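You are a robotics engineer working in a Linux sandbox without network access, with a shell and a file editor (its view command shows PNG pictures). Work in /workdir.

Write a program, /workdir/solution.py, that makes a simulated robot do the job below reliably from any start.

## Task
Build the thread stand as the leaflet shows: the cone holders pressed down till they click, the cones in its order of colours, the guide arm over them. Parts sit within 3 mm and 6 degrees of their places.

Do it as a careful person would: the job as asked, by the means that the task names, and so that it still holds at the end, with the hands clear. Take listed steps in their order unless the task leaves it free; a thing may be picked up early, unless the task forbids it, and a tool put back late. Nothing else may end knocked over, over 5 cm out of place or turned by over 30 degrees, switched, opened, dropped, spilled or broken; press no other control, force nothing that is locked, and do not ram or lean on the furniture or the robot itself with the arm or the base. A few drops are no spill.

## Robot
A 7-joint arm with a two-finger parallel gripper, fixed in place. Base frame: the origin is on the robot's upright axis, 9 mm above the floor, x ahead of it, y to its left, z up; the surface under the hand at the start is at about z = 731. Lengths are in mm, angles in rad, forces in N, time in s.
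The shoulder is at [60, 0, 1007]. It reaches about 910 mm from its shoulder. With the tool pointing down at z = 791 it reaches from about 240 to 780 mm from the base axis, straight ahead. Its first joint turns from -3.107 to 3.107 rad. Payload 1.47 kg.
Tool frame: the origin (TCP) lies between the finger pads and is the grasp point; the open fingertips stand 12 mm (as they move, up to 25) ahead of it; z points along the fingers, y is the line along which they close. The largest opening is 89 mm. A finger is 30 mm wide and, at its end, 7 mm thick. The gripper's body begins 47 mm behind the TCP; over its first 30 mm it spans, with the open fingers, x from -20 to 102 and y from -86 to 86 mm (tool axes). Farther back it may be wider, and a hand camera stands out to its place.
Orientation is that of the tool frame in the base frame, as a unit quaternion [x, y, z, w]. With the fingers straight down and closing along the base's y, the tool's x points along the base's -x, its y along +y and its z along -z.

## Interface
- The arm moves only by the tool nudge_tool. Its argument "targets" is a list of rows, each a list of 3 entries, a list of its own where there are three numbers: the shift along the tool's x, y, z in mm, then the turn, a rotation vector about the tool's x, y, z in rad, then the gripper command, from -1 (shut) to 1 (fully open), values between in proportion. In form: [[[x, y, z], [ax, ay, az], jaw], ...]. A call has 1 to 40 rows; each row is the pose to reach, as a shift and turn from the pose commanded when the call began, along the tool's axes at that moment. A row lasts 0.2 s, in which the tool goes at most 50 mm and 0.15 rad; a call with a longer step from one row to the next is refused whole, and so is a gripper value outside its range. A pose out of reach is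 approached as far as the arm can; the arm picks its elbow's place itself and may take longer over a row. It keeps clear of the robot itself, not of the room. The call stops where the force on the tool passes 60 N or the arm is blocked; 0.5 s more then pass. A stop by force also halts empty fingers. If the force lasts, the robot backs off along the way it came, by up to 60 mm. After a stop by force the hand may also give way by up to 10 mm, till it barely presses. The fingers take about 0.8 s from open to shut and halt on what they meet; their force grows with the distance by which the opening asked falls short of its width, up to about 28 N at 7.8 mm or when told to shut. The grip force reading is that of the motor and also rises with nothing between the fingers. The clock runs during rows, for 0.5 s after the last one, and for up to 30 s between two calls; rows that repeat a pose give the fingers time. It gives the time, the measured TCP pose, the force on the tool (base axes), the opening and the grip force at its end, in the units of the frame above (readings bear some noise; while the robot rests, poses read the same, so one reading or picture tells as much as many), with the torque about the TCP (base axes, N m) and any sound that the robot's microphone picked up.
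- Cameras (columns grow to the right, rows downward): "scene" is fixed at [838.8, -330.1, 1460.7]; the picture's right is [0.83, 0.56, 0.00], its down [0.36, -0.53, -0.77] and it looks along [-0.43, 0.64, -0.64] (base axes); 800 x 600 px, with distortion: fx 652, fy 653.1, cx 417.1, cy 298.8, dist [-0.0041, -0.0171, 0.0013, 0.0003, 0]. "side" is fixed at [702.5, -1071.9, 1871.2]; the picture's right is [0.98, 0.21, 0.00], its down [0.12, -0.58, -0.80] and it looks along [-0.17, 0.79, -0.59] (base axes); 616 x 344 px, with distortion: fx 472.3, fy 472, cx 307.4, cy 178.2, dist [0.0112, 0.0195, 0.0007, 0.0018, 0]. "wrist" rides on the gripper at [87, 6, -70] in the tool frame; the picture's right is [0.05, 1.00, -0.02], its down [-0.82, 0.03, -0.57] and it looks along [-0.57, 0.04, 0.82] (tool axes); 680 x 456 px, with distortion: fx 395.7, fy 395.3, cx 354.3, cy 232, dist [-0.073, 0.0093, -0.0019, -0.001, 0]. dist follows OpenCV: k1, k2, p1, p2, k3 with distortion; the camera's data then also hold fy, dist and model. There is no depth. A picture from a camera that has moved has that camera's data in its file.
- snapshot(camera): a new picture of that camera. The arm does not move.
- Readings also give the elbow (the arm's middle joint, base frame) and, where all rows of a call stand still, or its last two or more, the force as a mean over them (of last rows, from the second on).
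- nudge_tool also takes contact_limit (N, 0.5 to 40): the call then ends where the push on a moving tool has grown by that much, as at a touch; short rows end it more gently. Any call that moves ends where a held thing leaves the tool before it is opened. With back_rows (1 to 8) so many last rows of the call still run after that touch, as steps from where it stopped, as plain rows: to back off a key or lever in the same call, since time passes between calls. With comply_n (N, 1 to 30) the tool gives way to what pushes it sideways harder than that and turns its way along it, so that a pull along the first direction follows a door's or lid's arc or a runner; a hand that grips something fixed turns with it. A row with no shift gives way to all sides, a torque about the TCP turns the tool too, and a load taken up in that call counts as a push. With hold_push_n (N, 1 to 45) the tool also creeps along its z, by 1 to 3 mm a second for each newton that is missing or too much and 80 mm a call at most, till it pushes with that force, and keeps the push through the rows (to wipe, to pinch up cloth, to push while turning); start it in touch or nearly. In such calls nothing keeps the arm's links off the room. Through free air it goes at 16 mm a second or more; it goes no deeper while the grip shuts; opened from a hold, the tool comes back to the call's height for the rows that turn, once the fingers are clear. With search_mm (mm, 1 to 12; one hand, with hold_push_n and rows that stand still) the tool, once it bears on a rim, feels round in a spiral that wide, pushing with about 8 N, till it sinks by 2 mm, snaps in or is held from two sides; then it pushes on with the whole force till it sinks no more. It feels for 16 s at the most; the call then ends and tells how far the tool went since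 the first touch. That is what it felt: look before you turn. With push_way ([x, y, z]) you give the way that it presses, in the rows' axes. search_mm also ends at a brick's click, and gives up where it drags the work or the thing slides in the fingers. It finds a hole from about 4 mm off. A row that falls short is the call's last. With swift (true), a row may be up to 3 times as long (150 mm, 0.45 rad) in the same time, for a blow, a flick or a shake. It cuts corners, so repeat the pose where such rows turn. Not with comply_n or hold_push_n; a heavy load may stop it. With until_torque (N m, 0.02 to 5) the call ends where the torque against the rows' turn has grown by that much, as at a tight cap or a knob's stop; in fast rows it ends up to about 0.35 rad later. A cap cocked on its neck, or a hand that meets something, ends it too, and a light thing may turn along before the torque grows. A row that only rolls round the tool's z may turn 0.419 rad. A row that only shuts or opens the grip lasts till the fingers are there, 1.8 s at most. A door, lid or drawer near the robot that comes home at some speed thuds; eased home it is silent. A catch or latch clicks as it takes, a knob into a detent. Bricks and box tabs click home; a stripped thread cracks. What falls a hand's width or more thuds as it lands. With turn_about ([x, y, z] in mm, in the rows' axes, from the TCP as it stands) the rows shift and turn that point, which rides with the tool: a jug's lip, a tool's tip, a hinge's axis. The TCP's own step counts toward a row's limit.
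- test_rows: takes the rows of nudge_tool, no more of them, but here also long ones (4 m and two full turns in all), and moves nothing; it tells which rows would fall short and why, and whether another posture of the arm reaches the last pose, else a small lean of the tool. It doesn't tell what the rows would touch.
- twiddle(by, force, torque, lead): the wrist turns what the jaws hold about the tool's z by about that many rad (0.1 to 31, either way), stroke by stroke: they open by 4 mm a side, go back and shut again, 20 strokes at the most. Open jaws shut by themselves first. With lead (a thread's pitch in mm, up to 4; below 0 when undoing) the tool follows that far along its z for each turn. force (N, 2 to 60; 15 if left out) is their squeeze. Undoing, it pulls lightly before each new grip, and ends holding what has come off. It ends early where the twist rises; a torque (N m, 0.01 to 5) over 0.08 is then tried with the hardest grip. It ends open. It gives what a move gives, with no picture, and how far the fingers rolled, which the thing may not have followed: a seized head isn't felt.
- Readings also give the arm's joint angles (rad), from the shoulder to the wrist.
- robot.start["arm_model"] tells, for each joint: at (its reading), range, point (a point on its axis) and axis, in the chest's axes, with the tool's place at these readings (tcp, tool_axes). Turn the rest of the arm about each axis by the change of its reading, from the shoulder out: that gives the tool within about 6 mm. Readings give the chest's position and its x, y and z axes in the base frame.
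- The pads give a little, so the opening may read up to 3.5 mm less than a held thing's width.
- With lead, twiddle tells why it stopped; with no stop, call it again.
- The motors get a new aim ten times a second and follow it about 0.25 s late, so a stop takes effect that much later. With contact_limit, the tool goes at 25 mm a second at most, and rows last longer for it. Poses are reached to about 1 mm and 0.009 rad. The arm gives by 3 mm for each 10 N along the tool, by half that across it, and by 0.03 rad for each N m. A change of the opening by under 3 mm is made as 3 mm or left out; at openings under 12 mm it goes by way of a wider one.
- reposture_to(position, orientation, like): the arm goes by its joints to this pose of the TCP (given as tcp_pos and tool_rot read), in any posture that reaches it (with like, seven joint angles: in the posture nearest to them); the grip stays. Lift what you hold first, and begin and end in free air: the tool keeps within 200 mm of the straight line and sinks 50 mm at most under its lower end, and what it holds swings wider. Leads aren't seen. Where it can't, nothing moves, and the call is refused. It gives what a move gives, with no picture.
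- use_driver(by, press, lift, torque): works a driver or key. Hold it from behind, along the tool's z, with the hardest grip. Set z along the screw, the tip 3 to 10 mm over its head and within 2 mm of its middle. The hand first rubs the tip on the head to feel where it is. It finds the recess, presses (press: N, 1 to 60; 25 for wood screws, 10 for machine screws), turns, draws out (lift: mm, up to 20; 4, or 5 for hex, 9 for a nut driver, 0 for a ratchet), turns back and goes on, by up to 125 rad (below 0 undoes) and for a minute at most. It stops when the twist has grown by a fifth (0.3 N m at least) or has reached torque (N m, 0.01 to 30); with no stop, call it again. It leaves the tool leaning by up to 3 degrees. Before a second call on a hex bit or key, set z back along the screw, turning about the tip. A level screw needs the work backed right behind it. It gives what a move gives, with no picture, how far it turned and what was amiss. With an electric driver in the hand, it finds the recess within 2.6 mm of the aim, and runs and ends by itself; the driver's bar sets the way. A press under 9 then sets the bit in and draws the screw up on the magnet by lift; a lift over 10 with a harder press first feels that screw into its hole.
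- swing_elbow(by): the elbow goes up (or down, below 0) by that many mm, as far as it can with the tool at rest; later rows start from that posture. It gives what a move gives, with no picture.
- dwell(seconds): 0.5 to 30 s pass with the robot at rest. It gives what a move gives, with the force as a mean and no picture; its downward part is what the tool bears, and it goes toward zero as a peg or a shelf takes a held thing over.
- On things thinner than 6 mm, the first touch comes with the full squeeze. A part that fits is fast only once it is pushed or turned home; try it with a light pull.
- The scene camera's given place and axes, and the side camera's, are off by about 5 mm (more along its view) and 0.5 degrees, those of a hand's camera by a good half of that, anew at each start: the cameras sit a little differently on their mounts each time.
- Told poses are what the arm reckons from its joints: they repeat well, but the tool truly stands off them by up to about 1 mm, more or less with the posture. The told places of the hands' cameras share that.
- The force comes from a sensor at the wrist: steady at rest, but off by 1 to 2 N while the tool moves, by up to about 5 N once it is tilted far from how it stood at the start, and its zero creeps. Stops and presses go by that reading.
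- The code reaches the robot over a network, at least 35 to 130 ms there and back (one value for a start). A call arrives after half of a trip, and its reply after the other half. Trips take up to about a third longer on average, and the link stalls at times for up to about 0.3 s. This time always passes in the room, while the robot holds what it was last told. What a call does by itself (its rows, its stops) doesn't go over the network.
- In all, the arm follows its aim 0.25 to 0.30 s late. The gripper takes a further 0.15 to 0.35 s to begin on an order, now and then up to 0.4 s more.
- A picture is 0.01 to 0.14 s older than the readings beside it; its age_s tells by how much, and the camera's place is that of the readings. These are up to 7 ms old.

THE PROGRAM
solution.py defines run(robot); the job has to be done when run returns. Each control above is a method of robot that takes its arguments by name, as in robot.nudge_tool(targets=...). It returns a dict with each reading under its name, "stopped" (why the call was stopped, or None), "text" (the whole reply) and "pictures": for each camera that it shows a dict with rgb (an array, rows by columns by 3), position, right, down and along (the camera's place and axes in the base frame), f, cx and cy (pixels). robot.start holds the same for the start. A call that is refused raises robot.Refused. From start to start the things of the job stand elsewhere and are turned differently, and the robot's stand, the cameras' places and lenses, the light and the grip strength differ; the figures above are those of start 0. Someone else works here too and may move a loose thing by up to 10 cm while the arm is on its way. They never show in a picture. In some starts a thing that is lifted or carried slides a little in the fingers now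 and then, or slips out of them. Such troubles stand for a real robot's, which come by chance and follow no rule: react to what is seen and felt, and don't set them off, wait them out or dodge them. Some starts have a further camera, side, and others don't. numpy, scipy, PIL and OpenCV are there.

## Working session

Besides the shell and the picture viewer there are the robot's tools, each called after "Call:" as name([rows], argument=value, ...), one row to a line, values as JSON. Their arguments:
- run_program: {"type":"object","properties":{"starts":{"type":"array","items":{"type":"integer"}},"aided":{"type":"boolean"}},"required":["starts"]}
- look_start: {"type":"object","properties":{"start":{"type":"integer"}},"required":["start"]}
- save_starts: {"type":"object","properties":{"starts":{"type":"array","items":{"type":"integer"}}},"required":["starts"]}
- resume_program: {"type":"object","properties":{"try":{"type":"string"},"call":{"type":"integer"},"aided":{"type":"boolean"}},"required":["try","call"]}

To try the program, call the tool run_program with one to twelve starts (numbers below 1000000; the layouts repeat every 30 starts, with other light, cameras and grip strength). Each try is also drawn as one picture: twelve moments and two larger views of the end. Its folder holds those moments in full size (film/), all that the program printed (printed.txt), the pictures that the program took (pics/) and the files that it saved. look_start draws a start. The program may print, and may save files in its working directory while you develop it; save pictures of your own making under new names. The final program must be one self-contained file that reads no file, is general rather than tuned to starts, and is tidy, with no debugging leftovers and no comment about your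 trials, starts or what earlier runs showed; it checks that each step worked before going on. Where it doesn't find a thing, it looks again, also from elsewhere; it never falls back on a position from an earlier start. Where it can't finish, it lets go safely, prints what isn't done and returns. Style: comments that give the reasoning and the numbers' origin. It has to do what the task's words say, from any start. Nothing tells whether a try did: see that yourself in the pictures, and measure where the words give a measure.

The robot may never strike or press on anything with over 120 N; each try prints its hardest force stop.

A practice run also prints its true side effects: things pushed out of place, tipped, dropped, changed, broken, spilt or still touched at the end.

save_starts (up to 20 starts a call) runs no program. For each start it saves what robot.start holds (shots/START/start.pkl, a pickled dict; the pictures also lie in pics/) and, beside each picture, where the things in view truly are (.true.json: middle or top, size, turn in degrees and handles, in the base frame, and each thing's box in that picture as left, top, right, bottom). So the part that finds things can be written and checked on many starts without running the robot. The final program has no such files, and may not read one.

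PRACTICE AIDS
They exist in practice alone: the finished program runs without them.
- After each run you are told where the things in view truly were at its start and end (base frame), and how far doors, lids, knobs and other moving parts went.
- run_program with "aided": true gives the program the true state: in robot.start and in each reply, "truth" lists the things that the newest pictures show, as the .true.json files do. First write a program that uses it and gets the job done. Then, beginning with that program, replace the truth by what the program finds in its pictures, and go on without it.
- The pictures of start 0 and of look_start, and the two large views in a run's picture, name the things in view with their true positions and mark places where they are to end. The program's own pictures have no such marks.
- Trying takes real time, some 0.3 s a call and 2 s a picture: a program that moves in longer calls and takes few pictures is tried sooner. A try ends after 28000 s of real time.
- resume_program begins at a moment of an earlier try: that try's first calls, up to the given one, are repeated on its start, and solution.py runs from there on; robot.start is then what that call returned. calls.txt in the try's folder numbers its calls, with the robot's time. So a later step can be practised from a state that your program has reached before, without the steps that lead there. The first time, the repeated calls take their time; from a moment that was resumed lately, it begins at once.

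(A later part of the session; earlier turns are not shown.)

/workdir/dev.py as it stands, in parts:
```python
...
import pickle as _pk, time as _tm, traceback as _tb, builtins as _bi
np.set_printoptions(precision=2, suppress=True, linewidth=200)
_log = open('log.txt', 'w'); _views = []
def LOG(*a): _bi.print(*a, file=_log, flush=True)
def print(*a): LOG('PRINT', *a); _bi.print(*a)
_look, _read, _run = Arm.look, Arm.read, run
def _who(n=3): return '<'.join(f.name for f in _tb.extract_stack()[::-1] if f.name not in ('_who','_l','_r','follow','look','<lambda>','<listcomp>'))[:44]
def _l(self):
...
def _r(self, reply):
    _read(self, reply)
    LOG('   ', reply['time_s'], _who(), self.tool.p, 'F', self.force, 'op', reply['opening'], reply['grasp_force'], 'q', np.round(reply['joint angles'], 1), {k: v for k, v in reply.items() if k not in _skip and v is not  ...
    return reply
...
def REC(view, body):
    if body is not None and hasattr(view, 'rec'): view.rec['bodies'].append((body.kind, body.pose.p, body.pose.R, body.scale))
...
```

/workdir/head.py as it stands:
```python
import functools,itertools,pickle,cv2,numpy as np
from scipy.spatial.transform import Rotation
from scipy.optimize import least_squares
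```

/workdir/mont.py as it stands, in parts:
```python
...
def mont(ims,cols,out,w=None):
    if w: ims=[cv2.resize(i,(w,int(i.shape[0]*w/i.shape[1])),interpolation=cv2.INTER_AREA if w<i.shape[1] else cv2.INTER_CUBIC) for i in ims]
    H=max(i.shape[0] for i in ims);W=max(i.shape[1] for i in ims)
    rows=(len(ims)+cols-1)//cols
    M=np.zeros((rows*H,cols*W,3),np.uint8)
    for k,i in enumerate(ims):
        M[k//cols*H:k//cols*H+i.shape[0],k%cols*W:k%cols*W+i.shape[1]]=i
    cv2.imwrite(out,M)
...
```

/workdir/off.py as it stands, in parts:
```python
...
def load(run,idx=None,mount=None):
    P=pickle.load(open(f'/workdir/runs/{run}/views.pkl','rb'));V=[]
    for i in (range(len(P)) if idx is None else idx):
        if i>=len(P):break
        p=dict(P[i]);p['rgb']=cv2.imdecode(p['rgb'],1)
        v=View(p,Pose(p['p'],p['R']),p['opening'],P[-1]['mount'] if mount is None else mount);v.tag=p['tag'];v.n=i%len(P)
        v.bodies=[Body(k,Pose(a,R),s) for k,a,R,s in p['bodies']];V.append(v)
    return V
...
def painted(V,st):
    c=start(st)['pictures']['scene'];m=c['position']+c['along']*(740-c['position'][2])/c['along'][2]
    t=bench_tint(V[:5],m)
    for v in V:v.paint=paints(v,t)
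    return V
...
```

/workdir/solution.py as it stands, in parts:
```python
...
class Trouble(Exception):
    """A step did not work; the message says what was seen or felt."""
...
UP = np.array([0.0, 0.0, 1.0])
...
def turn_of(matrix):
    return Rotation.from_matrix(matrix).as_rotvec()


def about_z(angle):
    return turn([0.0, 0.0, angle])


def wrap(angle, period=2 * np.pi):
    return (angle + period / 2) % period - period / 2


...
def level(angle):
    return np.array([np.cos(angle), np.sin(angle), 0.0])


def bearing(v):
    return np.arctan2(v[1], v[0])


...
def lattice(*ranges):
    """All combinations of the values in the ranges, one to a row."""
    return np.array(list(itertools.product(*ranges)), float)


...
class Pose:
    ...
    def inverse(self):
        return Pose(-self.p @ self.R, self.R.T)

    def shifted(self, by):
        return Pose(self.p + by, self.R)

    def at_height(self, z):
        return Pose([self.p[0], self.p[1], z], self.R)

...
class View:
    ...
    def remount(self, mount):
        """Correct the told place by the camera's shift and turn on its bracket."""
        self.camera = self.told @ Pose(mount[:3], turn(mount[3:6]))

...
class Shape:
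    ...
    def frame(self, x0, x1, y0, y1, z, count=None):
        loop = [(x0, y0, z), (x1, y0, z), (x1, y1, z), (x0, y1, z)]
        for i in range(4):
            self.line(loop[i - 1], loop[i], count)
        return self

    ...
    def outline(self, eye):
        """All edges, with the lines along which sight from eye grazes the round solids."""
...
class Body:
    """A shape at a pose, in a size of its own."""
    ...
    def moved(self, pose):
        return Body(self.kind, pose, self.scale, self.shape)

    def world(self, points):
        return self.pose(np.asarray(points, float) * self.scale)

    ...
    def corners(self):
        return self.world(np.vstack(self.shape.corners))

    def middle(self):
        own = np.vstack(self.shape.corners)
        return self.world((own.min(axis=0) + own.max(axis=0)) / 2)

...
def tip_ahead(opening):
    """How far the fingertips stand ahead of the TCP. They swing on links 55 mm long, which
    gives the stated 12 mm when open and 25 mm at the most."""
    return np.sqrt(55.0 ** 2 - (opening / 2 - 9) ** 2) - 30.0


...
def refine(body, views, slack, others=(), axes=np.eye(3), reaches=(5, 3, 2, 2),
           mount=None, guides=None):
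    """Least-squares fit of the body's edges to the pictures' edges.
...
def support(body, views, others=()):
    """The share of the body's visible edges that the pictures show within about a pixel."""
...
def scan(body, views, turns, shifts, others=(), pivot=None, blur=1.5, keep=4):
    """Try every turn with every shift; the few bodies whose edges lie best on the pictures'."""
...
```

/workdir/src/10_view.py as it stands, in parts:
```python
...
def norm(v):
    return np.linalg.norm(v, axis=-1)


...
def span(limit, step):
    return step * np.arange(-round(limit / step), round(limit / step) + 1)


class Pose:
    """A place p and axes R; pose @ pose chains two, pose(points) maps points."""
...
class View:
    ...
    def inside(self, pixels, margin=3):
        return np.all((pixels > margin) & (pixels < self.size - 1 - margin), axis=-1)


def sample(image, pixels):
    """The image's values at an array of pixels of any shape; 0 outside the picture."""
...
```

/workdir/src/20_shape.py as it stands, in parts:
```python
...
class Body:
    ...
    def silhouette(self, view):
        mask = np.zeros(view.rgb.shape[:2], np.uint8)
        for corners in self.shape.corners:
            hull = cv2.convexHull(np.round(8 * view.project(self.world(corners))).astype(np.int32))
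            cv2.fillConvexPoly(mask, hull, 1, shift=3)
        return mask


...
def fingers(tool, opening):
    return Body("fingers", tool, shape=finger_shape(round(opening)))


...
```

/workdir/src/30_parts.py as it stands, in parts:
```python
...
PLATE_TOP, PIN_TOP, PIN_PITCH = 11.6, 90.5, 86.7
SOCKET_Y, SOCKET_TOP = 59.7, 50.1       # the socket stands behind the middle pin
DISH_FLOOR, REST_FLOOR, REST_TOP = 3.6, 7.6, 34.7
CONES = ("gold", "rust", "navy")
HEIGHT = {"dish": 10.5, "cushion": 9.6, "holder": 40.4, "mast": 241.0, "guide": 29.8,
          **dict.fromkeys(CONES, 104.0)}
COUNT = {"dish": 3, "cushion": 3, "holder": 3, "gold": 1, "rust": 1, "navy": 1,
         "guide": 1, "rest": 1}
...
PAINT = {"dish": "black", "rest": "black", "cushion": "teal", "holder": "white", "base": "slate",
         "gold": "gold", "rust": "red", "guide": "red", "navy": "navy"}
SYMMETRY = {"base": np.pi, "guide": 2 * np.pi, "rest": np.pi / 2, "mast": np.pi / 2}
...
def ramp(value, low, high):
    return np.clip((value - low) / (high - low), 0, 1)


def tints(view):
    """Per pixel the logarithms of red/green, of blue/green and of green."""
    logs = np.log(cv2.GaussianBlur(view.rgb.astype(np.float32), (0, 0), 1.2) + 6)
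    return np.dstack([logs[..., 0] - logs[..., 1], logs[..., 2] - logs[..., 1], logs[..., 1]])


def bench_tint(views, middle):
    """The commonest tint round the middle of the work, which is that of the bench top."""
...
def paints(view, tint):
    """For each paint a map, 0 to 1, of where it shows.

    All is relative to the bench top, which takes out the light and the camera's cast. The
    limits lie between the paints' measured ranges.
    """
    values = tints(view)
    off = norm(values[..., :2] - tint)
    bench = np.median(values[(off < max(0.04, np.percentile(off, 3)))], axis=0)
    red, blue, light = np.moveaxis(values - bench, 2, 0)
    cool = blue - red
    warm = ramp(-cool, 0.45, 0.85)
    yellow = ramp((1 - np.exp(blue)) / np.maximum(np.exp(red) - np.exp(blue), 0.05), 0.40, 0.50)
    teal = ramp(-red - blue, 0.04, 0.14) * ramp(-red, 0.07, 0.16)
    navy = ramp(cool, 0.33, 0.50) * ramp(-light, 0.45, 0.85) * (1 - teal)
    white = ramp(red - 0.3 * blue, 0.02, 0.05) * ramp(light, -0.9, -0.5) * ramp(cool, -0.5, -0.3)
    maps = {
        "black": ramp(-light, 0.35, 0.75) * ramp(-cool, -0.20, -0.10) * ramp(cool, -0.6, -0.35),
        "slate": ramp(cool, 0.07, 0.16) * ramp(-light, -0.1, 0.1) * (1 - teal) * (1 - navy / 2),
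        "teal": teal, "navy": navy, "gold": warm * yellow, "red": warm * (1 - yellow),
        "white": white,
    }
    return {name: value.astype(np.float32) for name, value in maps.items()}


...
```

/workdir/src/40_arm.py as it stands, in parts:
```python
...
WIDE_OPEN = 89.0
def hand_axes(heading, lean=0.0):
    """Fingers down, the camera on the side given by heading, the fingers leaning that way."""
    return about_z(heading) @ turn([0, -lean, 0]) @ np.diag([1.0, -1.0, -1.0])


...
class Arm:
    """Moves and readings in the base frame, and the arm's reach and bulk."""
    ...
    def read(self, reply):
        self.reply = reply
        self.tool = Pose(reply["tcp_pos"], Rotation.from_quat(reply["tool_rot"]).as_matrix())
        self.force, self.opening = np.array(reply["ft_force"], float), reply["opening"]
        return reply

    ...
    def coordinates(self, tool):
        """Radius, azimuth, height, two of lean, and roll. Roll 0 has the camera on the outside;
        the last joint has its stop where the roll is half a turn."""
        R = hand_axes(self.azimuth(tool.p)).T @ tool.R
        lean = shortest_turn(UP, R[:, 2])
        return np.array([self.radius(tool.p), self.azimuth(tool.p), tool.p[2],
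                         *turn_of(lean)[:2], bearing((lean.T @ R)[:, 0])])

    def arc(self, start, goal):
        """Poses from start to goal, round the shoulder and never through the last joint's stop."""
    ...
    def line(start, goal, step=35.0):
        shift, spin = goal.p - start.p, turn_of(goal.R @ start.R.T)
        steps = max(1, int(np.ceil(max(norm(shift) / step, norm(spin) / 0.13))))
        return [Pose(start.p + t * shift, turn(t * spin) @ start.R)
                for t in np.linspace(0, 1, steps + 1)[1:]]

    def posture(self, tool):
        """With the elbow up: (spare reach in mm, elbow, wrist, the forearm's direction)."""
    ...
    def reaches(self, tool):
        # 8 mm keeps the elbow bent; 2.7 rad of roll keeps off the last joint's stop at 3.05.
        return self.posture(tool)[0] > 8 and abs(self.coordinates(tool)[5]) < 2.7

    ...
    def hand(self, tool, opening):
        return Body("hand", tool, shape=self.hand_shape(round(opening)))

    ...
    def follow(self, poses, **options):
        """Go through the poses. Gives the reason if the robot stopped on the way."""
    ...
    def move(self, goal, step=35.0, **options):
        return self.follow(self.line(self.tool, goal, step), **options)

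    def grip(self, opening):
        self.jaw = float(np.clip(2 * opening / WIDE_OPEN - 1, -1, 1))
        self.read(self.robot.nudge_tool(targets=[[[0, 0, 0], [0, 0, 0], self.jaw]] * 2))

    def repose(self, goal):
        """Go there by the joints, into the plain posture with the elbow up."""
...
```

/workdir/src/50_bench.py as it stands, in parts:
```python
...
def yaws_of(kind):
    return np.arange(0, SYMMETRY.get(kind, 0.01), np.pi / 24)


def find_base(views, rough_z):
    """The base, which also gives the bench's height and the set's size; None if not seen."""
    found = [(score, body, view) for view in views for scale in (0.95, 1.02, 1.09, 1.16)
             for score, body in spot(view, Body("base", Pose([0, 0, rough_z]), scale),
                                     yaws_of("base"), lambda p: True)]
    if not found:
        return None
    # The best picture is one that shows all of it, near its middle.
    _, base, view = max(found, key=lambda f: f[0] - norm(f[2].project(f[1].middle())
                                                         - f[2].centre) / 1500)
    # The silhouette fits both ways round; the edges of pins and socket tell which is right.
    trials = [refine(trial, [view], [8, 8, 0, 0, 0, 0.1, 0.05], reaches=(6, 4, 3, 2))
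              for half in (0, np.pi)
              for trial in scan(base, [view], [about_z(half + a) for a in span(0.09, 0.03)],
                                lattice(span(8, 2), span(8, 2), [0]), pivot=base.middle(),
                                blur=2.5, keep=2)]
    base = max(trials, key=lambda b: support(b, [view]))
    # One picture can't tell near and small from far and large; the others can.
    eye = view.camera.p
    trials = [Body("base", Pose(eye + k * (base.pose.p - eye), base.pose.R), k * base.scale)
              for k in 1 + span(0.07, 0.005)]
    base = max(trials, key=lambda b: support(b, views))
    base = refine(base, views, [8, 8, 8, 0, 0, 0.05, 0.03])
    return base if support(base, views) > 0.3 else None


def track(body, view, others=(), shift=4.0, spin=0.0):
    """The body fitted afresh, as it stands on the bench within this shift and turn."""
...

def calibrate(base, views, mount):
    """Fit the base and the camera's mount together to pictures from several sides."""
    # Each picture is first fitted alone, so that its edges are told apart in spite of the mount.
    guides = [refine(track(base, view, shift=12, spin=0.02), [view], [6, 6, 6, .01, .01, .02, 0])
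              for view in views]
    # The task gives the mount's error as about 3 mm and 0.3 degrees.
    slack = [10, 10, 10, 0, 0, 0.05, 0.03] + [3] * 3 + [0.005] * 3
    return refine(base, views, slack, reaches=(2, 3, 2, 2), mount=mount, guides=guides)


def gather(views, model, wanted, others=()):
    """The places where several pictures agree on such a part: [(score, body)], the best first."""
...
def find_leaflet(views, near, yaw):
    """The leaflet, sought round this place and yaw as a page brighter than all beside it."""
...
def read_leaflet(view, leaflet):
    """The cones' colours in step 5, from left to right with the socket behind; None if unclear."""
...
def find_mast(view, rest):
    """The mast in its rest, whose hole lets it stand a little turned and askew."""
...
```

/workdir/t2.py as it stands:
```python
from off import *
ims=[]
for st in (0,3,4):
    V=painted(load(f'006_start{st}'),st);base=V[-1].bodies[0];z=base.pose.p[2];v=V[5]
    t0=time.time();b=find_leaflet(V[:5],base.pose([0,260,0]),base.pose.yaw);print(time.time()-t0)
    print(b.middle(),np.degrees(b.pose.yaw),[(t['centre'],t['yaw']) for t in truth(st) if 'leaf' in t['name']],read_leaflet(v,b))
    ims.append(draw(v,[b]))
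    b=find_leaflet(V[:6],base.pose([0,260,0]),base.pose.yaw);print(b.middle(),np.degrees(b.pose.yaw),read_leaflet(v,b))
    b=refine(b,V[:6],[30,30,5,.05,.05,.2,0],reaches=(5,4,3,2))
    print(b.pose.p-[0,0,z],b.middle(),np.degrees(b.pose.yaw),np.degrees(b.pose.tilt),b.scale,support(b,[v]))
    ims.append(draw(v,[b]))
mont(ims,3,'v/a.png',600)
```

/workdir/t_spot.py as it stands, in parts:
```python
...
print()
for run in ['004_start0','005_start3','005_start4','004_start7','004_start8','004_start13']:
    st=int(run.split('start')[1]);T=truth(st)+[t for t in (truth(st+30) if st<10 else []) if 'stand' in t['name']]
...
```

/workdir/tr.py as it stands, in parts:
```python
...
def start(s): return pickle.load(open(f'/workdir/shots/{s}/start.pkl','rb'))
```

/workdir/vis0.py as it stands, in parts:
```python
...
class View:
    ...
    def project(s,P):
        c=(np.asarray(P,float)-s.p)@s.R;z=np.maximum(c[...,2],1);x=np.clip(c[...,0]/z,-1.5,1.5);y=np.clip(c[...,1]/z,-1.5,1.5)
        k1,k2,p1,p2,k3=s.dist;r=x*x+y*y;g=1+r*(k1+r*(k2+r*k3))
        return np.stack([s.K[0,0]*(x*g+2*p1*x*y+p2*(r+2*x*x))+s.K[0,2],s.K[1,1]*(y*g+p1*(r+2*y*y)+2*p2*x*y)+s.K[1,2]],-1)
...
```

View /workdir/v/a.png

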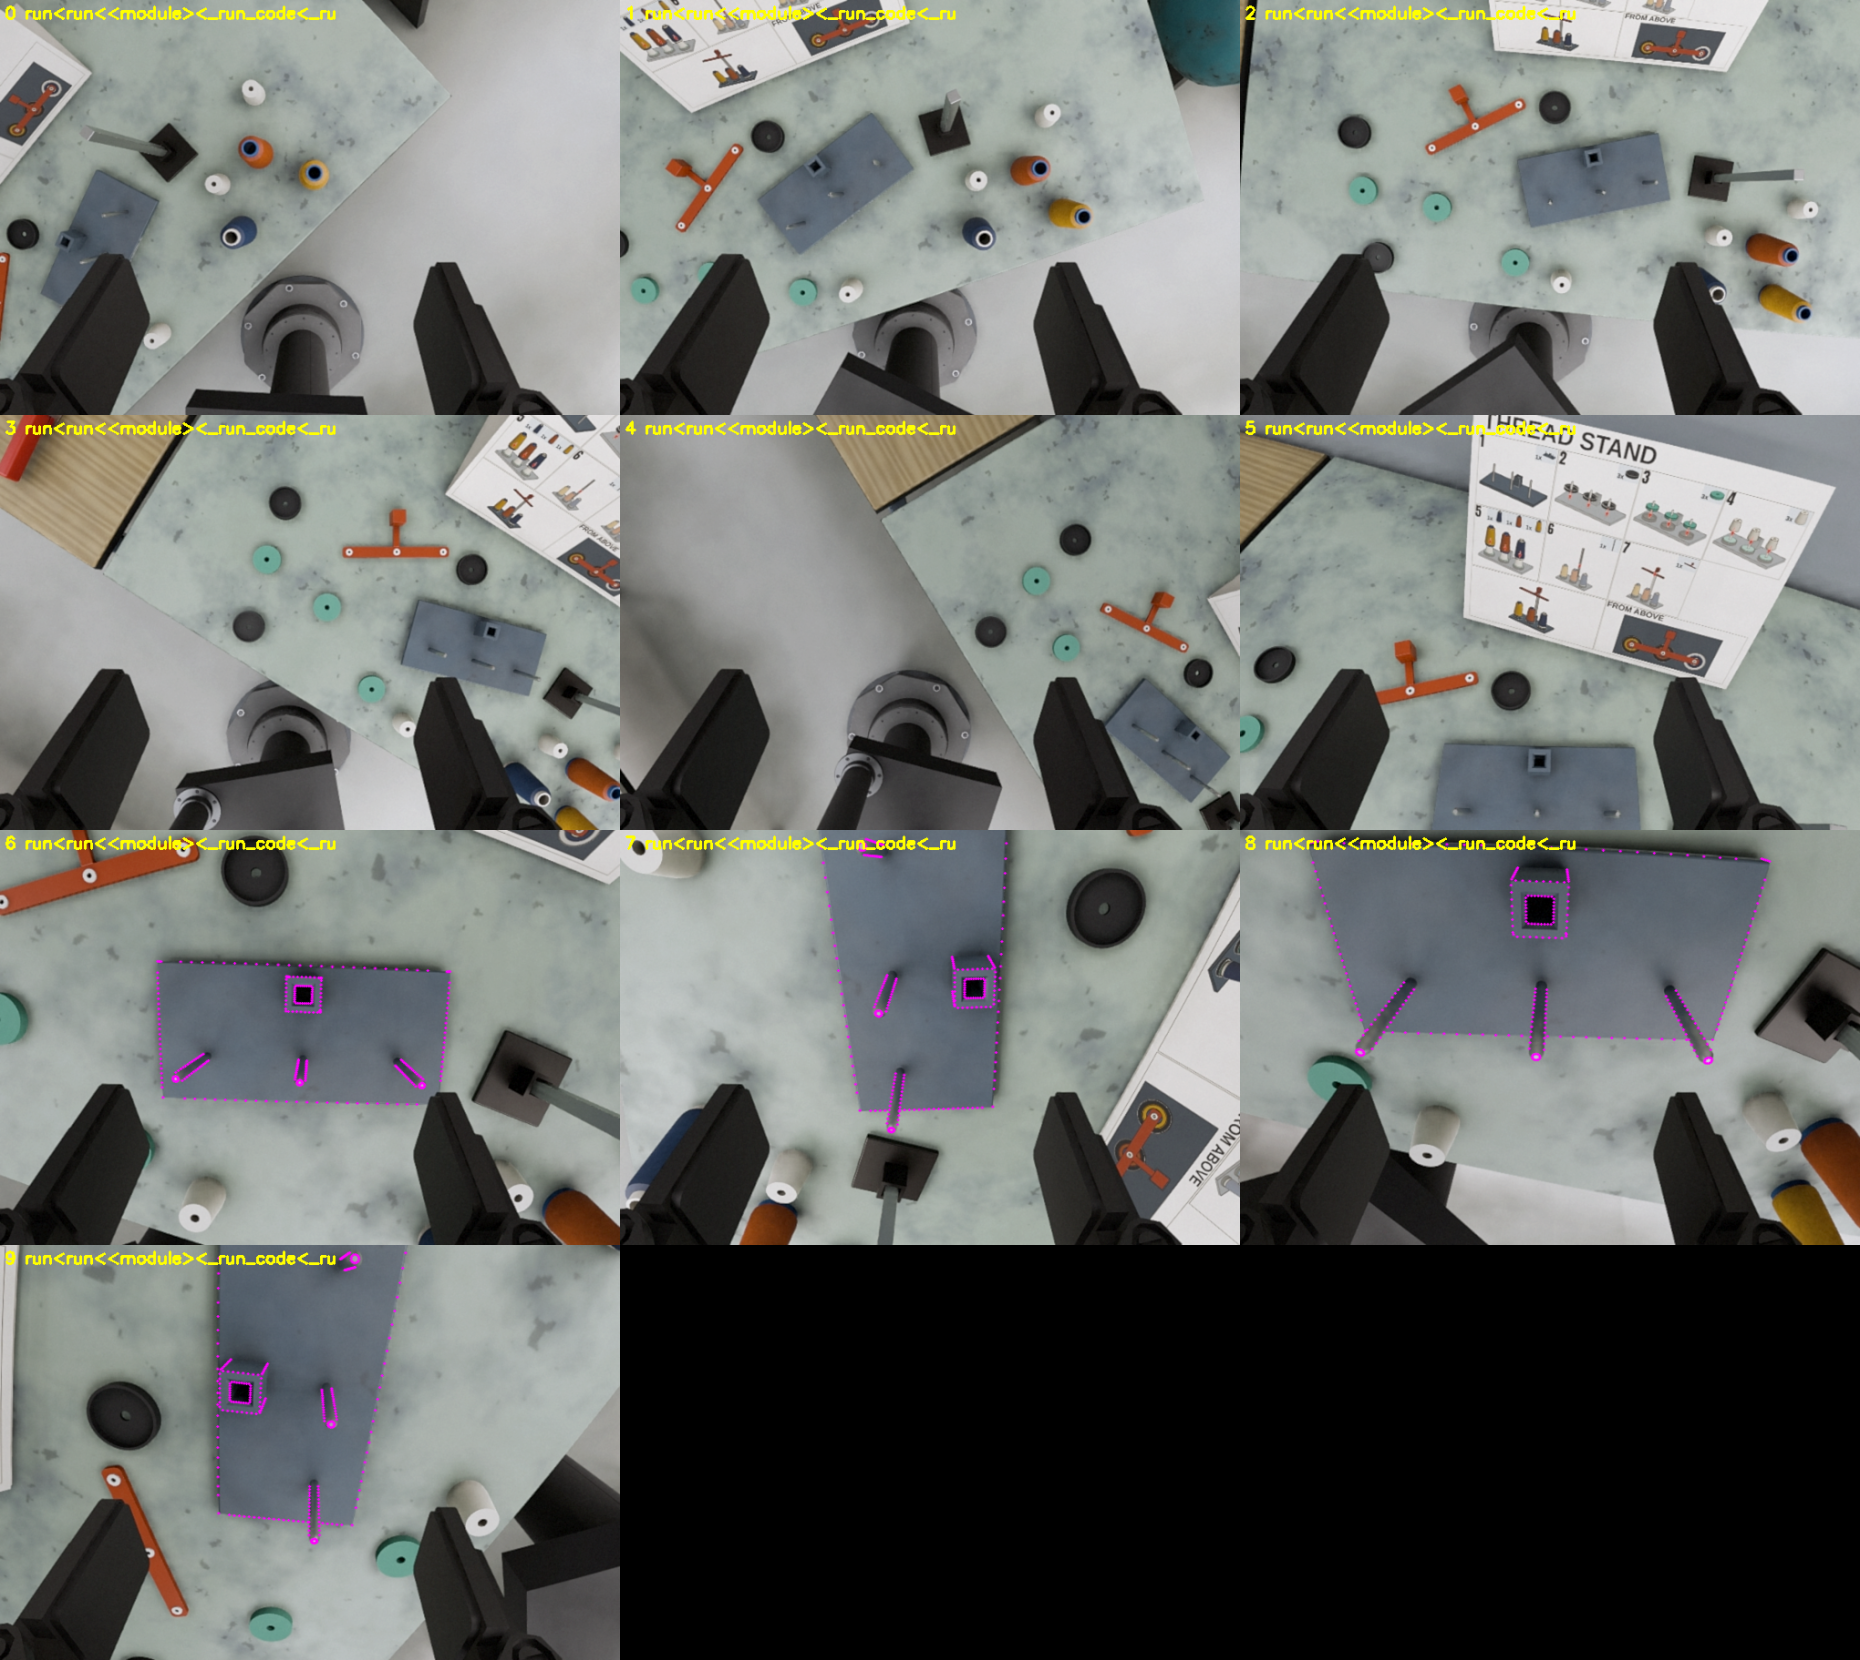

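```bash
cd /workdir && mkdir -p old && mv col.py crop.py head.py known.py lib0.py lib1.py measure.py show.py t2.py t_spot.py vis0.py old/ && cat > t3.py <<'E'
from off import *
ims=[]
for run in ['006_start0','006_start3','006_start4','004_start7','004_start8','004_start13']:
    st=int(run.split('start')[1])
    if run[:3]=='006': V=load(run,range(5))
    else:
        P=pickle.load(open(f'runs/{run}/views.pkl','rb'))
        V=[View(p,Pose(p['p'],p['R']),p['opening'],np.zeros(6)) for p in P if p['tag']=='survey']
    c=start(st)['pictures']['scene'];m=c['position']+c['along']*(740-c['position'][2])/c['along'][2]
    t=bench_tint(V,m)
    g=span(1100,5);x,y=np.meshgrid(g,g);P=np.dstack([x,y,0*x+740])
    S=np.zeros(x.shape);N=np.zeros(x.shape)
    for v in V:
        tt=tints(v);d=tt[...,:2]-t
        off=norm(d)
        green=1-ramp(off,0.04,0.08)
        ok=1-cv2.dilate(fingers(v.tool,v.opening).silhouette(v),np.ones((9,9)))
        px=v.project(P);w=sample(ok.astype(np.float32),px)*v.inside(px)
        S+=w*sample(green.astype(np.float32),px);N+=w
    ims.append(cv2.cvtColor((255*np.where(N>0,S/np.maximum(N,1e-3),0.2)).astype(np.uint8),8))
mont(ims,3,'v/a.png')
E
python3 t3.py
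```

```text
(no output)
```

View /workdir/v/a.png

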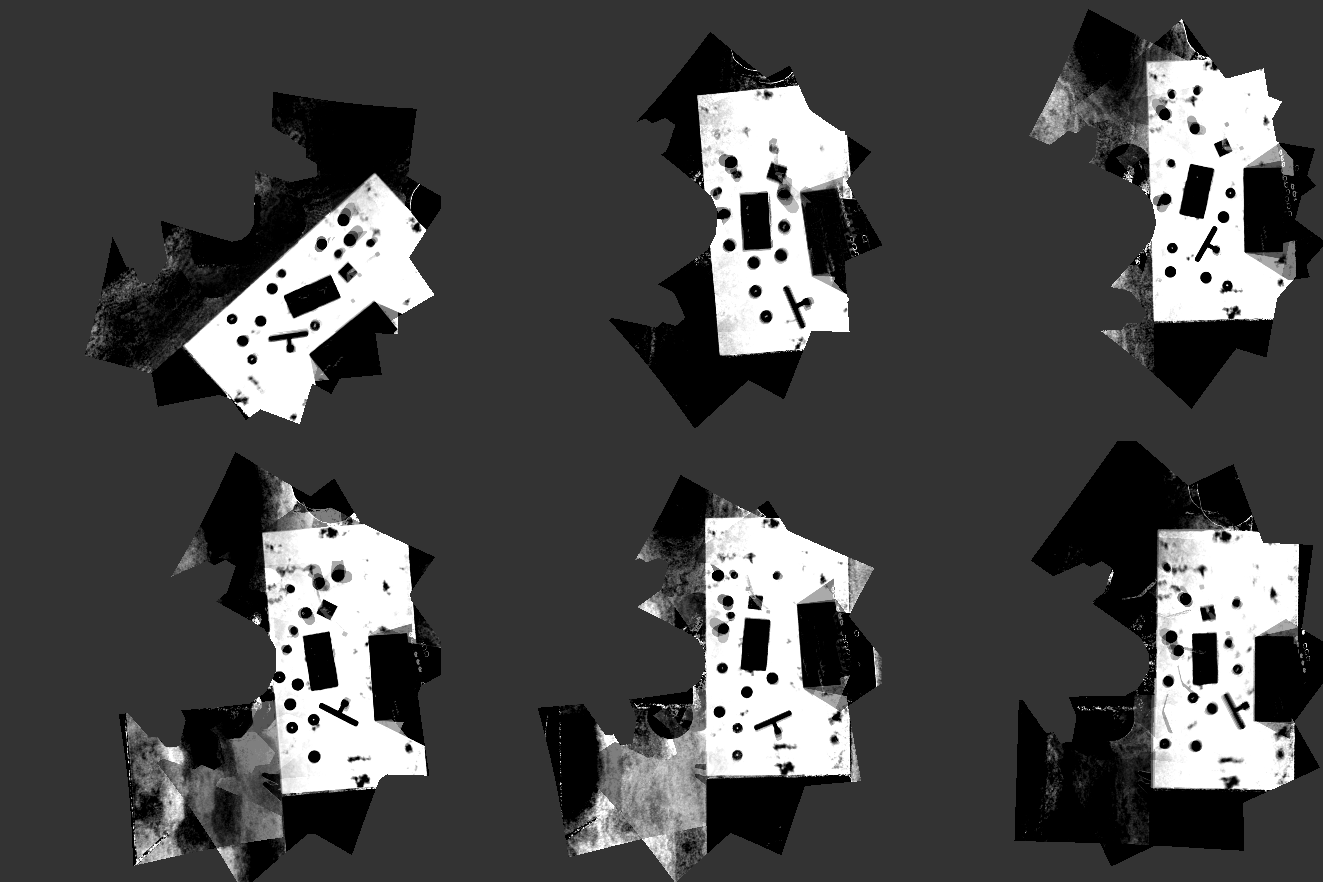

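```bash
cd /workdir && python3 - <<'E'
import re
s=open('src/30_parts.py').read()
s=s.replace('''        "white": white,
''','''        "white": white, "bench": 1 - ramp(off, 0.035, 0.07),
''')
open('src/30_parts.py','w').write(s)
s=open('src/50_bench.py').read()
s=s.replace('''def find_base(views, rough_z):''','''def find_top(views, middle):
    """The outline of the bench top, as far as the pictures show it."""
    x, y = np.meshgrid(span(900, 5), span(900, 5))
    points = middle + np.dstack([x, y, 0 * x])
    votes, looks = np.zeros((2,) + x.shape)
    for view in views:
        pixels = view.project(points)
        free = 1 - cv2.dilate(fingers(view.tool, view.opening).silhouette(view), np.ones((9, 9)))
        looks += sample(free, pixels)
        votes += sample(free * view.paint["bench"], pixels)
    # Opening removes the patches of floor that have a like tint.
    mask = cv2.morphologyEx((votes > 0.85 * looks).astype(np.uint8), cv2.MORPH_OPEN, np.ones((5, 5)))
    labels = cv2.connectedComponents(mask)[1]
    top = labels == 1 + np.bincount(labels.ravel())[1:].argmax()
    return cv2.convexHull(points[top][:, :2].astype(np.float32))


def within(outline, point):
    """How far the point lies inside the outline."""
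    return cv2.pointPolygonTest(outline, (float(point[0]), float(point[1])), True)


def find_base(views, rough_z, wanted):''').replace('''yaws_of("base"), lambda p: True)]''','''yaws_of("base"), wanted)]''')
s=s.replace('''def calibrate(base''','''def colour_share(body, view, others=()):
    """How much of the body's visible silhouette has its paint; None if little of it shows."""
    whole = cv2.contourArea(cv2.convexHull(view.project(body.corners()).astype(np.float32)))
    shown = body.silhouette(view) > 0
    for other in [fingers(view.tool, view.opening), *others]:
        if norm(other.middle() - view.camera.p) < norm(body.middle() - view.camera.p) + 40:
            shown &= other.silhouette(view) == 0
    if shown.sum() < 0.15 * whole:
        return None
    return view.paint[PAINT[body.kind]][shown].mean()


def calibrate(base''')
open('src/50_bench.py','w').write(s)
s=open('src/40_arm.py').read()
s=s.replace('''    def grip(self, opening):''','''    def settle(self, goal):
        """Go there and take out what a move misses by, since the readings are ten times finer."""
        for _ in range(3):
            if norm(goal.p - self.tool.p) < 0.35 and norm(turn_of(goal.R @ self.tool.R.T)) < 0.003:
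                break
            self.move(goal)

    def lower(self, goal, limit, pace=5.0):
        """Go down to the goal by pace mm a row. True if a push of limit N ended it."""
        return self.move(goal, pace, contact_limit=limit) is not None

    def raise_elbow(self):
        """Rows let the elbow wander sideways; room() reckons with it on top."""
        if norm(self.posture(self.tool)[1] - self.reply["elbow"]) > 40:
            self.read(self.robot.swing_elbow(by=200))

    def grip(self, opening):''')
open('src/40_arm.py','w').write(s)
E
cat > src/60_job.py <<'E'
# ---------------------------------------------------------------- the job

# For each part: the height of the fingers' lowest corner over its foot, and its width there.
GRIP = {"dish": (1.5, 57.4), "cushion": (1.5, 49.8), "holder": (19.0, 34.6), "guide": (8.0, 23.0),
        "mast": (207.0, 13.2), **dict.fromkeys(CONES, (62.0, 44.7))}
LEANS = (0.0, 0.15, -0.15, 0.3, -0.3, 0.45, 0.6, 0.75, 0.9, 1.0)
CLEAR_HEIGHT = 135.0    # over the bench: 20 mm above the tallest cones


def grasp_pose(part, heading, lean):
    """The tool's pose on an upright part, its axis passing just inside the lowest corner."""
    height, width = np.multiply(GRIP[part.kind], part.scale)
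    R = hand_axes(heading, lean)
    side = 1 if lean >= 0 else -1
    give = 1.0 if HEIGHT[part.kind] < 20 else 5.0
    inset = min(15.0, give / max(np.tan(abs(lean)), 1e-3))
    corner = part.pose.p + height * UP - side * inset * level(heading)
    return Pose(corner - R @ [-15.0 * side, 0, tip_ahead(width)], R)


def turns_of(kind):
    """The turns about its own axis that leave a part as it was."""
    return np.arange(0, 2 * np.pi - 0.01, SYMMETRY.get(kind, np.pi / 12))


class Job:
    def __init__(self, robot):
        self.arm = Arm(robot)
        self.base = self.leaflet = self.held = None
        self.loose, self.built = [], []
        scene = robot.start["pictures"]["scene"]
        self.middle = scene["position"] + np.multiply(
            scene["along"], (740 - scene["position"][2]) / scene["along"][2])

    # ---- what is known

    @property
    def table(self):
        return self.base.pose.p[2]

    def on_stand(self):
        return [b.moved(self.base.pose @ b.pose) for b in self.built]

    def bodies(self, *but):
        known = [self.base, self.leaflet, *self.loose, *self.on_stand()]
        return [b for b in known if b is not None and b not in but]

    def obstacles(self, *but):
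        return np.vstack([b.world(np.vstack(b.shape.skin)) for b in self.bodies(*but)])

    def on_bench(self, point):
        return within(self.top, point) > 0 and self.arm.radius(point) < 1000

    def look(self):
        view = self.arm.look()
        view.paint = paints(view, self.tint)
        return view

    def overview(self):
        arm, views = self.arm, []
        arm.move(arm.tool.at_height(max(arm.tool.p[2], 1130)))
        for offset, radius in zip(np.linspace(-0.9, 0.9, 5), (500, 450, 420, 450, 500)):
            azimuth = arm.azimuth(self.middle) + offset
            arm.repose(Pose(arm.place(radius, azimuth, 1280), hand_axes(azimuth, 0.55)))
            views.append(arm.look())
        return views

    def survey(self):
        arm, views = self.arm, self.overview()
        self.tint = bench_tint(views, self.middle)
        for view in views:
            view.paint = paints(view, self.tint)
        self.top = find_top(views, self.middle)
        self.base = find_base(views, 740, self.on_bench)
        self.leaflet = find_leaflet(views, self.base.pose([0, 260, 0]), self.base.pose.yaw)
        rest = gather(views, Body("rest", Pose([0, 0, self.table]), self.base.scale), self.on_bench, self.bodies())[0][1]
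        self.loose = [rest, Body("mast", Pose(rest.world([0, 0, REST_FLOOR]), rest.pose.R), rest.scale)]
        heading, over = self.base.pose.yaw + np.pi / 2, self.base.world([0, 20, 0])
        arm.repose(Pose(over + 400 * UP, hand_axes(heading, 1.1)))
        self.order = read_leaflet(self.look(), self.leaflet)
        close = []
        for spin, lean, height in ((0, 0.45, 230), (1.5, 0.15, 200), (0, 0, 160), (-1.5, 0.15, 200)):
            goal = Pose(over + height * UP, hand_axes(heading + spin, lean))
            if arm.reaches(goal) and arm.room(goal, arm.opening, self.obstacles()) > 20:
                self.travel(goal)
                close.append(self.look())
        self.base = calibrate(self.base, close, arm.mount)
        LOG("BASE", self.base.pose.p, self.base.scale, [support(self.base, [v]) for v in close], self.order)
        for view in views:
            view.remount(arm.mount)
        self.take_stock(views)

    def take_stock(self, views):
        self.loose = []
        for kind in ("gold", "rust", "guide", "rest", "navy", "cushion", "dish", "holder"):
            need = COUNT[kind] - sum(b.kind == kind for b in self.built)
            model = Body(kind, Pose([0, 0, self.table]), self.base.scale)
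            hits = gather(views, model, self.on_bench, self.bodies())
            LOG("STOCK", kind, [(round(s, 2), b.pose.p[:2].round().tolist()) for s, b in hits[:need + 2]])
            self.loose += [b for s, b in hits[:need]]
            if kind == "rest":
                rest = self.loose[-1]
                self.loose.append(Body("mast", Pose(rest.world([0, 0, REST_FLOOR]), rest.pose.R), rest.scale))
        for v in views:
            for b in self.bodies(): REC(v, b)

    # ---- getting about

    def lowest(self, tool):
        """The height of the lowest point of the hand and of what it holds."""
        bodies = [self.arm.hand(tool, self.arm.opening)]
        if self.held:
            bodies.append(self.held.moved(tool @ self.held.pose))
        return min(b.corners()[:, 2].min() for b in bodies)

    def raised(self, tool, height):
        """The pose lifted till its lowest point is this high over the bench, within reach."""
        tool = tool.shifted(max(0, self.table + height - self.lowest(tool)) * UP)
        while self.arm.posture(tool)[0] < 5 and self.arm.radius(tool.p) > 300:
            tool = tool.shifted(-10 * level(self.arm.azimuth(tool.p)))
        return tool

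    def travel(self, goal):
        """Up, round and down, at the lowest height at which the way is clear."""
        arm, points = self.arm, self.obstacles()

        def room(tool):
            return arm.room(tool, arm.opening, points, self.held)

        routes = []
        for height in np.arange(CLEAR_HEIGHT, 360, 35):
            a, b = self.raised(arm.tool, height), self.raised(goal, height)
            across = [self.raised(tool, height) for tool in arm.arc(a, b)]
            routes.append((min(map(room, across)), [a, *across, goal]))
            if routes[-1][0] > min(30, room(goal) - 1):
                break
        gap, stops = max(routes, key=lambda route: route[0])
        LOG("TRAVEL", height, gap)
        poses = [arm.tool]
        for stop in stops:
            if norm(stop.p - poses[-1].p) > 0.1 or norm(turn_of(stop.R @ poses[-1].R.T)) > 0.001:
                poses += arm.line(poses[-1], stop, 48)
        if arm.follow(poses[1:]):
            raise Trouble(f"the arm was stopped on its way: {arm.reply['stopped']}")
        arm.raise_elbow()

    # ---- taking a part

    def seat(self, kind, slot):
        """The part's place, in the base's frame."""
        if kind == "mast":
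            place = [0, SOCKET_Y, PLATE_TOP]
        elif kind == "guide":
            place = [0, SOCKET_Y, PLATE_TOP + HEIGHT["mast"] - 24]
        else:
            floor = PLATE_TOP + {"dish": 0, "cushion": DISH_FLOOR}.get(kind, DISH_FLOOR + HEIGHT["cushion"])
            place = [slot * PIN_PITCH, 0, floor]
        return Pose(np.multiply(place, self.base.scale))

    def plan_placing(self, held, slot):
        """(cost, the tool's pose with the held part in its place), the best of all turns."""
        arm, seat = self.arm, self.base.pose @ self.seat(held.kind, slot)
        points = self.obstacles()
        points = points[norm((points - seat.p)[:, :2]) > 32]
        opening = GRIP[held.kind][1] * held.scale + 10
        plans = []
        for angle in turns_of(held.kind):
            tool = seat @ Pose(R=about_z(angle)) @ held.pose.inverse()
            if arm.reaches(tool) and arm.reaches(tool.shifted(100 * UP)):
                room = arm.room(tool.shifted(8 * UP), opening, points)
                if room > 3:
                    askew = abs(wrap(bearing(np.cross(tool.R[:, 1], -UP)) - seat.yaw - np.pi / 2))
                    plans.append((askew - 0.3 * min(room, 8), tool))
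        return min(plans, key=lambda plan: plan[0], default=None)

    def plan_grasp(self, part, slot):
        """(cost, tool, opening) of the best grasp from which the part can also be placed."""
        arm, plans = self.arm, []
        points = self.obstacles(part)
        opening = min(GRIP[part.kind][1] * part.scale + 18, WIDE_OPEN)
        step = np.pi / 2 if part.kind in SYMMETRY else np.pi / 12
        first = part.pose.yaw if part.kind in SYMMETRY else arm.azimuth(part.pose.p)
        for lean, heading in itertools.product(LEANS, first + np.arange(0, 6.28, step)):
            tool = grasp_pose(part, heading, lean)
            cost = 6 * abs(lean) + 0.5 * abs(arm.coordinates(tool)[5])
            if plans and cost > plans[-1][0] or not arm.reaches(tool):
                continue
            if not arm.reaches(tool.shifted(60 * UP)):
                continue
            room = arm.room(tool, opening, points)
            cost += 0.3 * max(0, 15 - room)
            if room < 3 or plans and cost > plans[-1][0]:
                continue
            if self.plan_placing(part.moved(tool.inverse() @ part.pose), slot):
                plans.append((cost, tool, opening))
        return plans[-1] if plans else None

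    def replace(self, old, new):
        self.loose[self.loose.index(old)] = new
        return new

    def sight(self, part, view, shift):
        """The part as this picture shows it near its known place."""
        others = self.bodies(part)
        if part.kind == "mast":
            rest = next(b for b in self.loose if b.kind == "rest")
            if shift > 4:
                rest = self.replace(rest, track(rest, view, self.bodies(rest), shift, 0.2))
                seen = find_mast(view, rest)
            else:
                seen = refine(part, [view], [1, 1, 0, 0.01, 0.01, 0.05, 0], [rest])
            share = 1
        else:
            seen = track(part, view, others, shift, 0.1 * (part.kind in SYMMETRY))
            share = colour_share(seen, view, others)
        LOG("SIGHT", part.kind, seen.pose.p, seen.pose.p - part.pose.p, "yaw", np.degrees(seen.pose.yaw), "sup", support(seen, [view], others), "col", share)
        REC(view, seen)
        if support(seen, [view], others) < 0.3 or not share or share < 0.3:
            raise Trouble(f"the {part.kind} is not where it was seen")
        return self.replace(part, seen)

    def pick(self, kind, slot):
        arm = self.arm
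        plans = [(self.plan_grasp(b, slot), b) for b in self.loose if b.kind == kind]
        (_, tool, opening), part = min((p for p in plans if p[0]), key=lambda p: p[0][0])
        top = HEIGHT[kind] * part.scale
        arm.jaw = 1.0
        self.travel(self.raised(tool, max(CLEAR_HEIGHT, top + 45)))
        part = self.sight(part, self.look(), 9)
        _, tool, opening = self.plan_grasp(part, slot)
        LOG("GRASP", kind, arm.coordinates(tool))
        arm.jaw = 2 * opening / WIDE_OPEN - 1
        self.travel(self.raised(tool, top + 15))
        arm.settle(self.raised(tool, top + 15))
        if arm.lower(tool, 5):
            raise Trouble(f"the fingers met something over the {kind}")
        arm.settle(tool)
        view = self.look()
        part = self.sight(part, view, 4)
        if kind != "mast":
            sized = refine(part, [view], [2, 2, 0, 0, 0, 0.03 * (kind in SYMMETRY), 0.02], self.bodies(part))
        else:
            sized = part
        LOG("SIZED", sized.pose.p - part.pose.p, sized.scale / part.scale)
        width = GRIP[kind][1] * part.scale
        arm.grip(width - 4 if kind == "cushion" else 0)
        LOG("GRIP", width, arm.opening)
        self.loose.remove(part)
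        pose = view.tool.inverse() @ sized.pose
        pose.p[1] = 0
        self.held = sized.moved(pose)

    def see_held(self, view):
        body = self.held.moved(view.tool @ self.held.pose)
        seen = refine(body, [view], [3, 1, 3, 0.01, 0.1, 0.02 * (body.kind in SYMMETRY), 0], axes=view.tool.R, reaches=(8, 5, 3, 2))
        pose = view.tool.inverse() @ seen.pose
        LOG("HELD", pose.p, pose.p - self.held.pose.p, np.degrees(turn_of(pose.R @ self.held.pose.R.T)), support(seen, [view]))
        REC(view, seen)
        self.held = seen.moved(pose)
        return seen

    def place(self, slot):
        arm, kind = self.arm, self.held.kind
        seat = self.seat(kind, slot)
        mouth = {"mast": SOCKET_TOP, "guide": PLATE_TOP + HEIGHT["mast"]}.get(kind, PIN_TOP) * self.base.scale - seat.p[2]
        tool = self.plan_placing(self.held, slot)[1]
        self.travel(tool.shifted((mouth + 25) * UP))
        view = self.look()
        seen = self.see_held(view)
        others = [seen, *self.bodies(self.base)]
        base = track(self.base, view, others, 3)
        LOG("BASE", base.pose.p - self.base.pose.p, np.degrees(base.pose.yaw - self.base.pose.yaw), support(base, [view], others))
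        REC(view, base)
        self.base = base
        tool = self.plan_placing(self.held, slot)[1]
        arm.settle(tool.shifted((mouth + 4) * UP))
        stop = 0
        if kind in ("dish", "cushion"):
            stop = max(0, mouth - 65)
        LOG("SEAT z", tool.p[2], "mouth", tool.p[2] + mouth)
        if not arm.lower(tool.shifted((mouth - 8) * UP), 4, 1.5):
            if not arm.lower(tool.shifted((stop + 5) * UP), 6):
                arm.lower(tool.shifted((stop or -8) * UP), 6, 1.5)
        LOG("OVER SEAT", arm.tool.p - tool.p)
        if not stop:
            arm.lower(arm.tool.shifted(-20 * UP), 40 if kind == "holder" else 15, 1.0)
            LOG("PRESSED", arm.tool.p - tool.p, arm.reply["text"][:300] if slot < 0 else "")
            REC(self.look(), self.held.moved(self.base.pose @ seat))
            arm.move(arm.tool.shifted(1 * UP))
        arm.grip(GRIP[kind][1] * self.held.scale + 10)
        self.built.append(self.held.moved(seat))
        self.held = None
        arm.move(arm.tool.shifted((mouth + 30) * UP))
        view = self.look()
        body = self.on_stand()[-1]
        best = max((refine(b, [view], [0.5, 0.5, 3, 0, 0, 0, 0], [self.base]) for b in scan(body, [view], [np.eye(3)], lattice([0], [0], np.arange(-8, 40)), [self.base])), key=lambda b: support(b, [view], [self.base]))
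        LOG("PLACED", kind, best.pose.p - body.pose.p, support(best, [view], [self.base]))
        REC(view, best)


def run(robot):
    job = Job(robot)
    job.survey()
    steps = [(kind, slot) for kind in ("dish", "cushion", "holder") for slot in (-1, 0, 1)]
    steps += list(zip(job.order, (-1, 0, 1))) + [("mast", 0), ("guide", 0)]
    for kind, slot in steps:
        LOG("=====", kind, slot)
        job.pick(kind, slot)
        job.place(slot)
E
python3 - <<'E'
s=open('/workdir/dev.py').read()
s=s.replace("""if f.name not in ('_who','_l','_r','follow','look','<lambda>','<listcomp>'))[:44]""","""if f.name not in ('follow','look','run','move') and f.name[0] not in '_<')[:30]""")
s=s.replace("""'q', np.round(reply['joint angles'], 1), ""","""'q3', round(reply['joint angles'][2], 1), """)
s=s.replace("np.set_printoptions(precision=2, suppress=True, linewidth=200)","np.set_printoptions(precision=2, suppress=True, linewidth=200, legacy='1.25')")
s=s.replace("def LOG(*a): _bi.print(*a,","def LOG(*a): _bi.print(*[round(float(x), 3) if isinstance(x, (float, np.floating)) else x for x in a],")
open('/workdir/dev.py','w').write(s)
E
mv exp1.py old/; echo 'cd /workdir; cat src/*.py dev.py > solution.py; python3 -m py_compile solution.py' > mk.sh; sh mk.sh
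```

```text
(no output)
```

Call:
run_program(starts=[0])

```text
start 0: the program crashed; ended at 202 s after 145 calls; force stops 0; side effects: none; picture: runs/007_start0/film.png
truly, at the start (base frame, mm): spool dish middle [473.0, 527.0, 736.0], turned -144.0 degrees; spool cushion middle [199.0, 503.0, 736.0], turned 98.0 degrees; gold topstitch cone middle [612.0, 0.0, 782.0], turned -6.0 degrees; spool dish middle [56.0, 492.0, 736.0], turned 73.0 degrees; spool cushion middle [255.0, 342.0, 736.0], turned 5.0 degrees; rust topstitch cone middle [643.0, 99.0, 782.0], turned 33.0 degrees; spool dish middle [157.0, 696.0, 736.0], turned 38.0 degrees; spool cushion middle [108.0, 604.0, 736.0], turned -18.0 degrees; navy topstitch cone middle [506.0, 121.0, 782.0], turned -57.0 degrees; square mast middle [636.0, 260.0, 857.0], turned 145.0 degrees; thread guide arm middle [343.0, 610.0, 746.0], turned -9.0 degrees; cone holder middle [748.0, 114.0, 751.0], turned 134.0 degrees; cone holder middle [304.0, 267.0, 751.0], turned 125.0 degrees; cone holder middle [586.0, 167.0, 751.0], turned -73.0 degrees; thread stand base middle [457.0, 381.0, 775.0], turned -24.0 degrees
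truly, at the end (base frame, mm): spool dish middle [527.0, 327.0, 749.0], turned 162.0 degrees; spool cushion middle [449.0, 362.0, 753.0], turned 83.0 degrees; gold topstitch cone middle [612.0, 0.0, 782.0], turned -6.0 degrees; spool dish middle [371.0, 397.0, 749.0], turned 50.0 degrees; spool cushion middle [255.0, 342.0, 736.0], turned 4.0 degrees; rust topstitch cone middle [643.0, 99.0, 782.0], turned 33.0 degrees; spool dish middle [448.0, 362.0, 749.0], turned -1.0 degrees; spool cushion middle [371.0, 397.0, 753.0], turned -43.0 degrees; navy topstitch cone middle [506.0, 121.0, 782.0], turned -57.0 degrees; square mast middle [636.0, 260.0, 857.0], turned 145.0 degrees; thread guide arm middle [343.0, 610.0, 746.0], turned -9.0 degrees; cone holder middle [748.0, 114.0, 751.0], turned 134.0 degrees; cone holder middle [304.0, 267.0, 751.0], turned 125.0 degrees; cone holder middle [586.0, 167.0, 751.0], turned -73.0 degrees; thread stand base middle [457.0, 381.0, 775.0], turned -24.0 degrees; mast rest middle [636.0, 260.0, 748.0], turned -44.0 degrees
Traceback (most recent call last):
  File "solution.py", line 1235, in run
    try: _run(robot)
         ~~~~^^^^^^^
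  File "solution.py", line 1209, in run
    job.place(slot)
    ~~~~~~~~~^^^^^^
  File "solution.py", line 1167, in place
    self.travel(tool.shifted((mouth + 25) * UP))
    ~~~~~~~~~~~^^^^^^^^^^^^^^^^^^^^^^^^^^^^^^^^^
  File "solution.py", line 1044, in travel
    raise Trouble(f"the arm was stopped on its way: {arm.reply['stopped']}")
<run_path>.Trouble: the arm was stopped on its way: stopped in row 3: the held thing left the tool; the commanded pose is now the measured one
```

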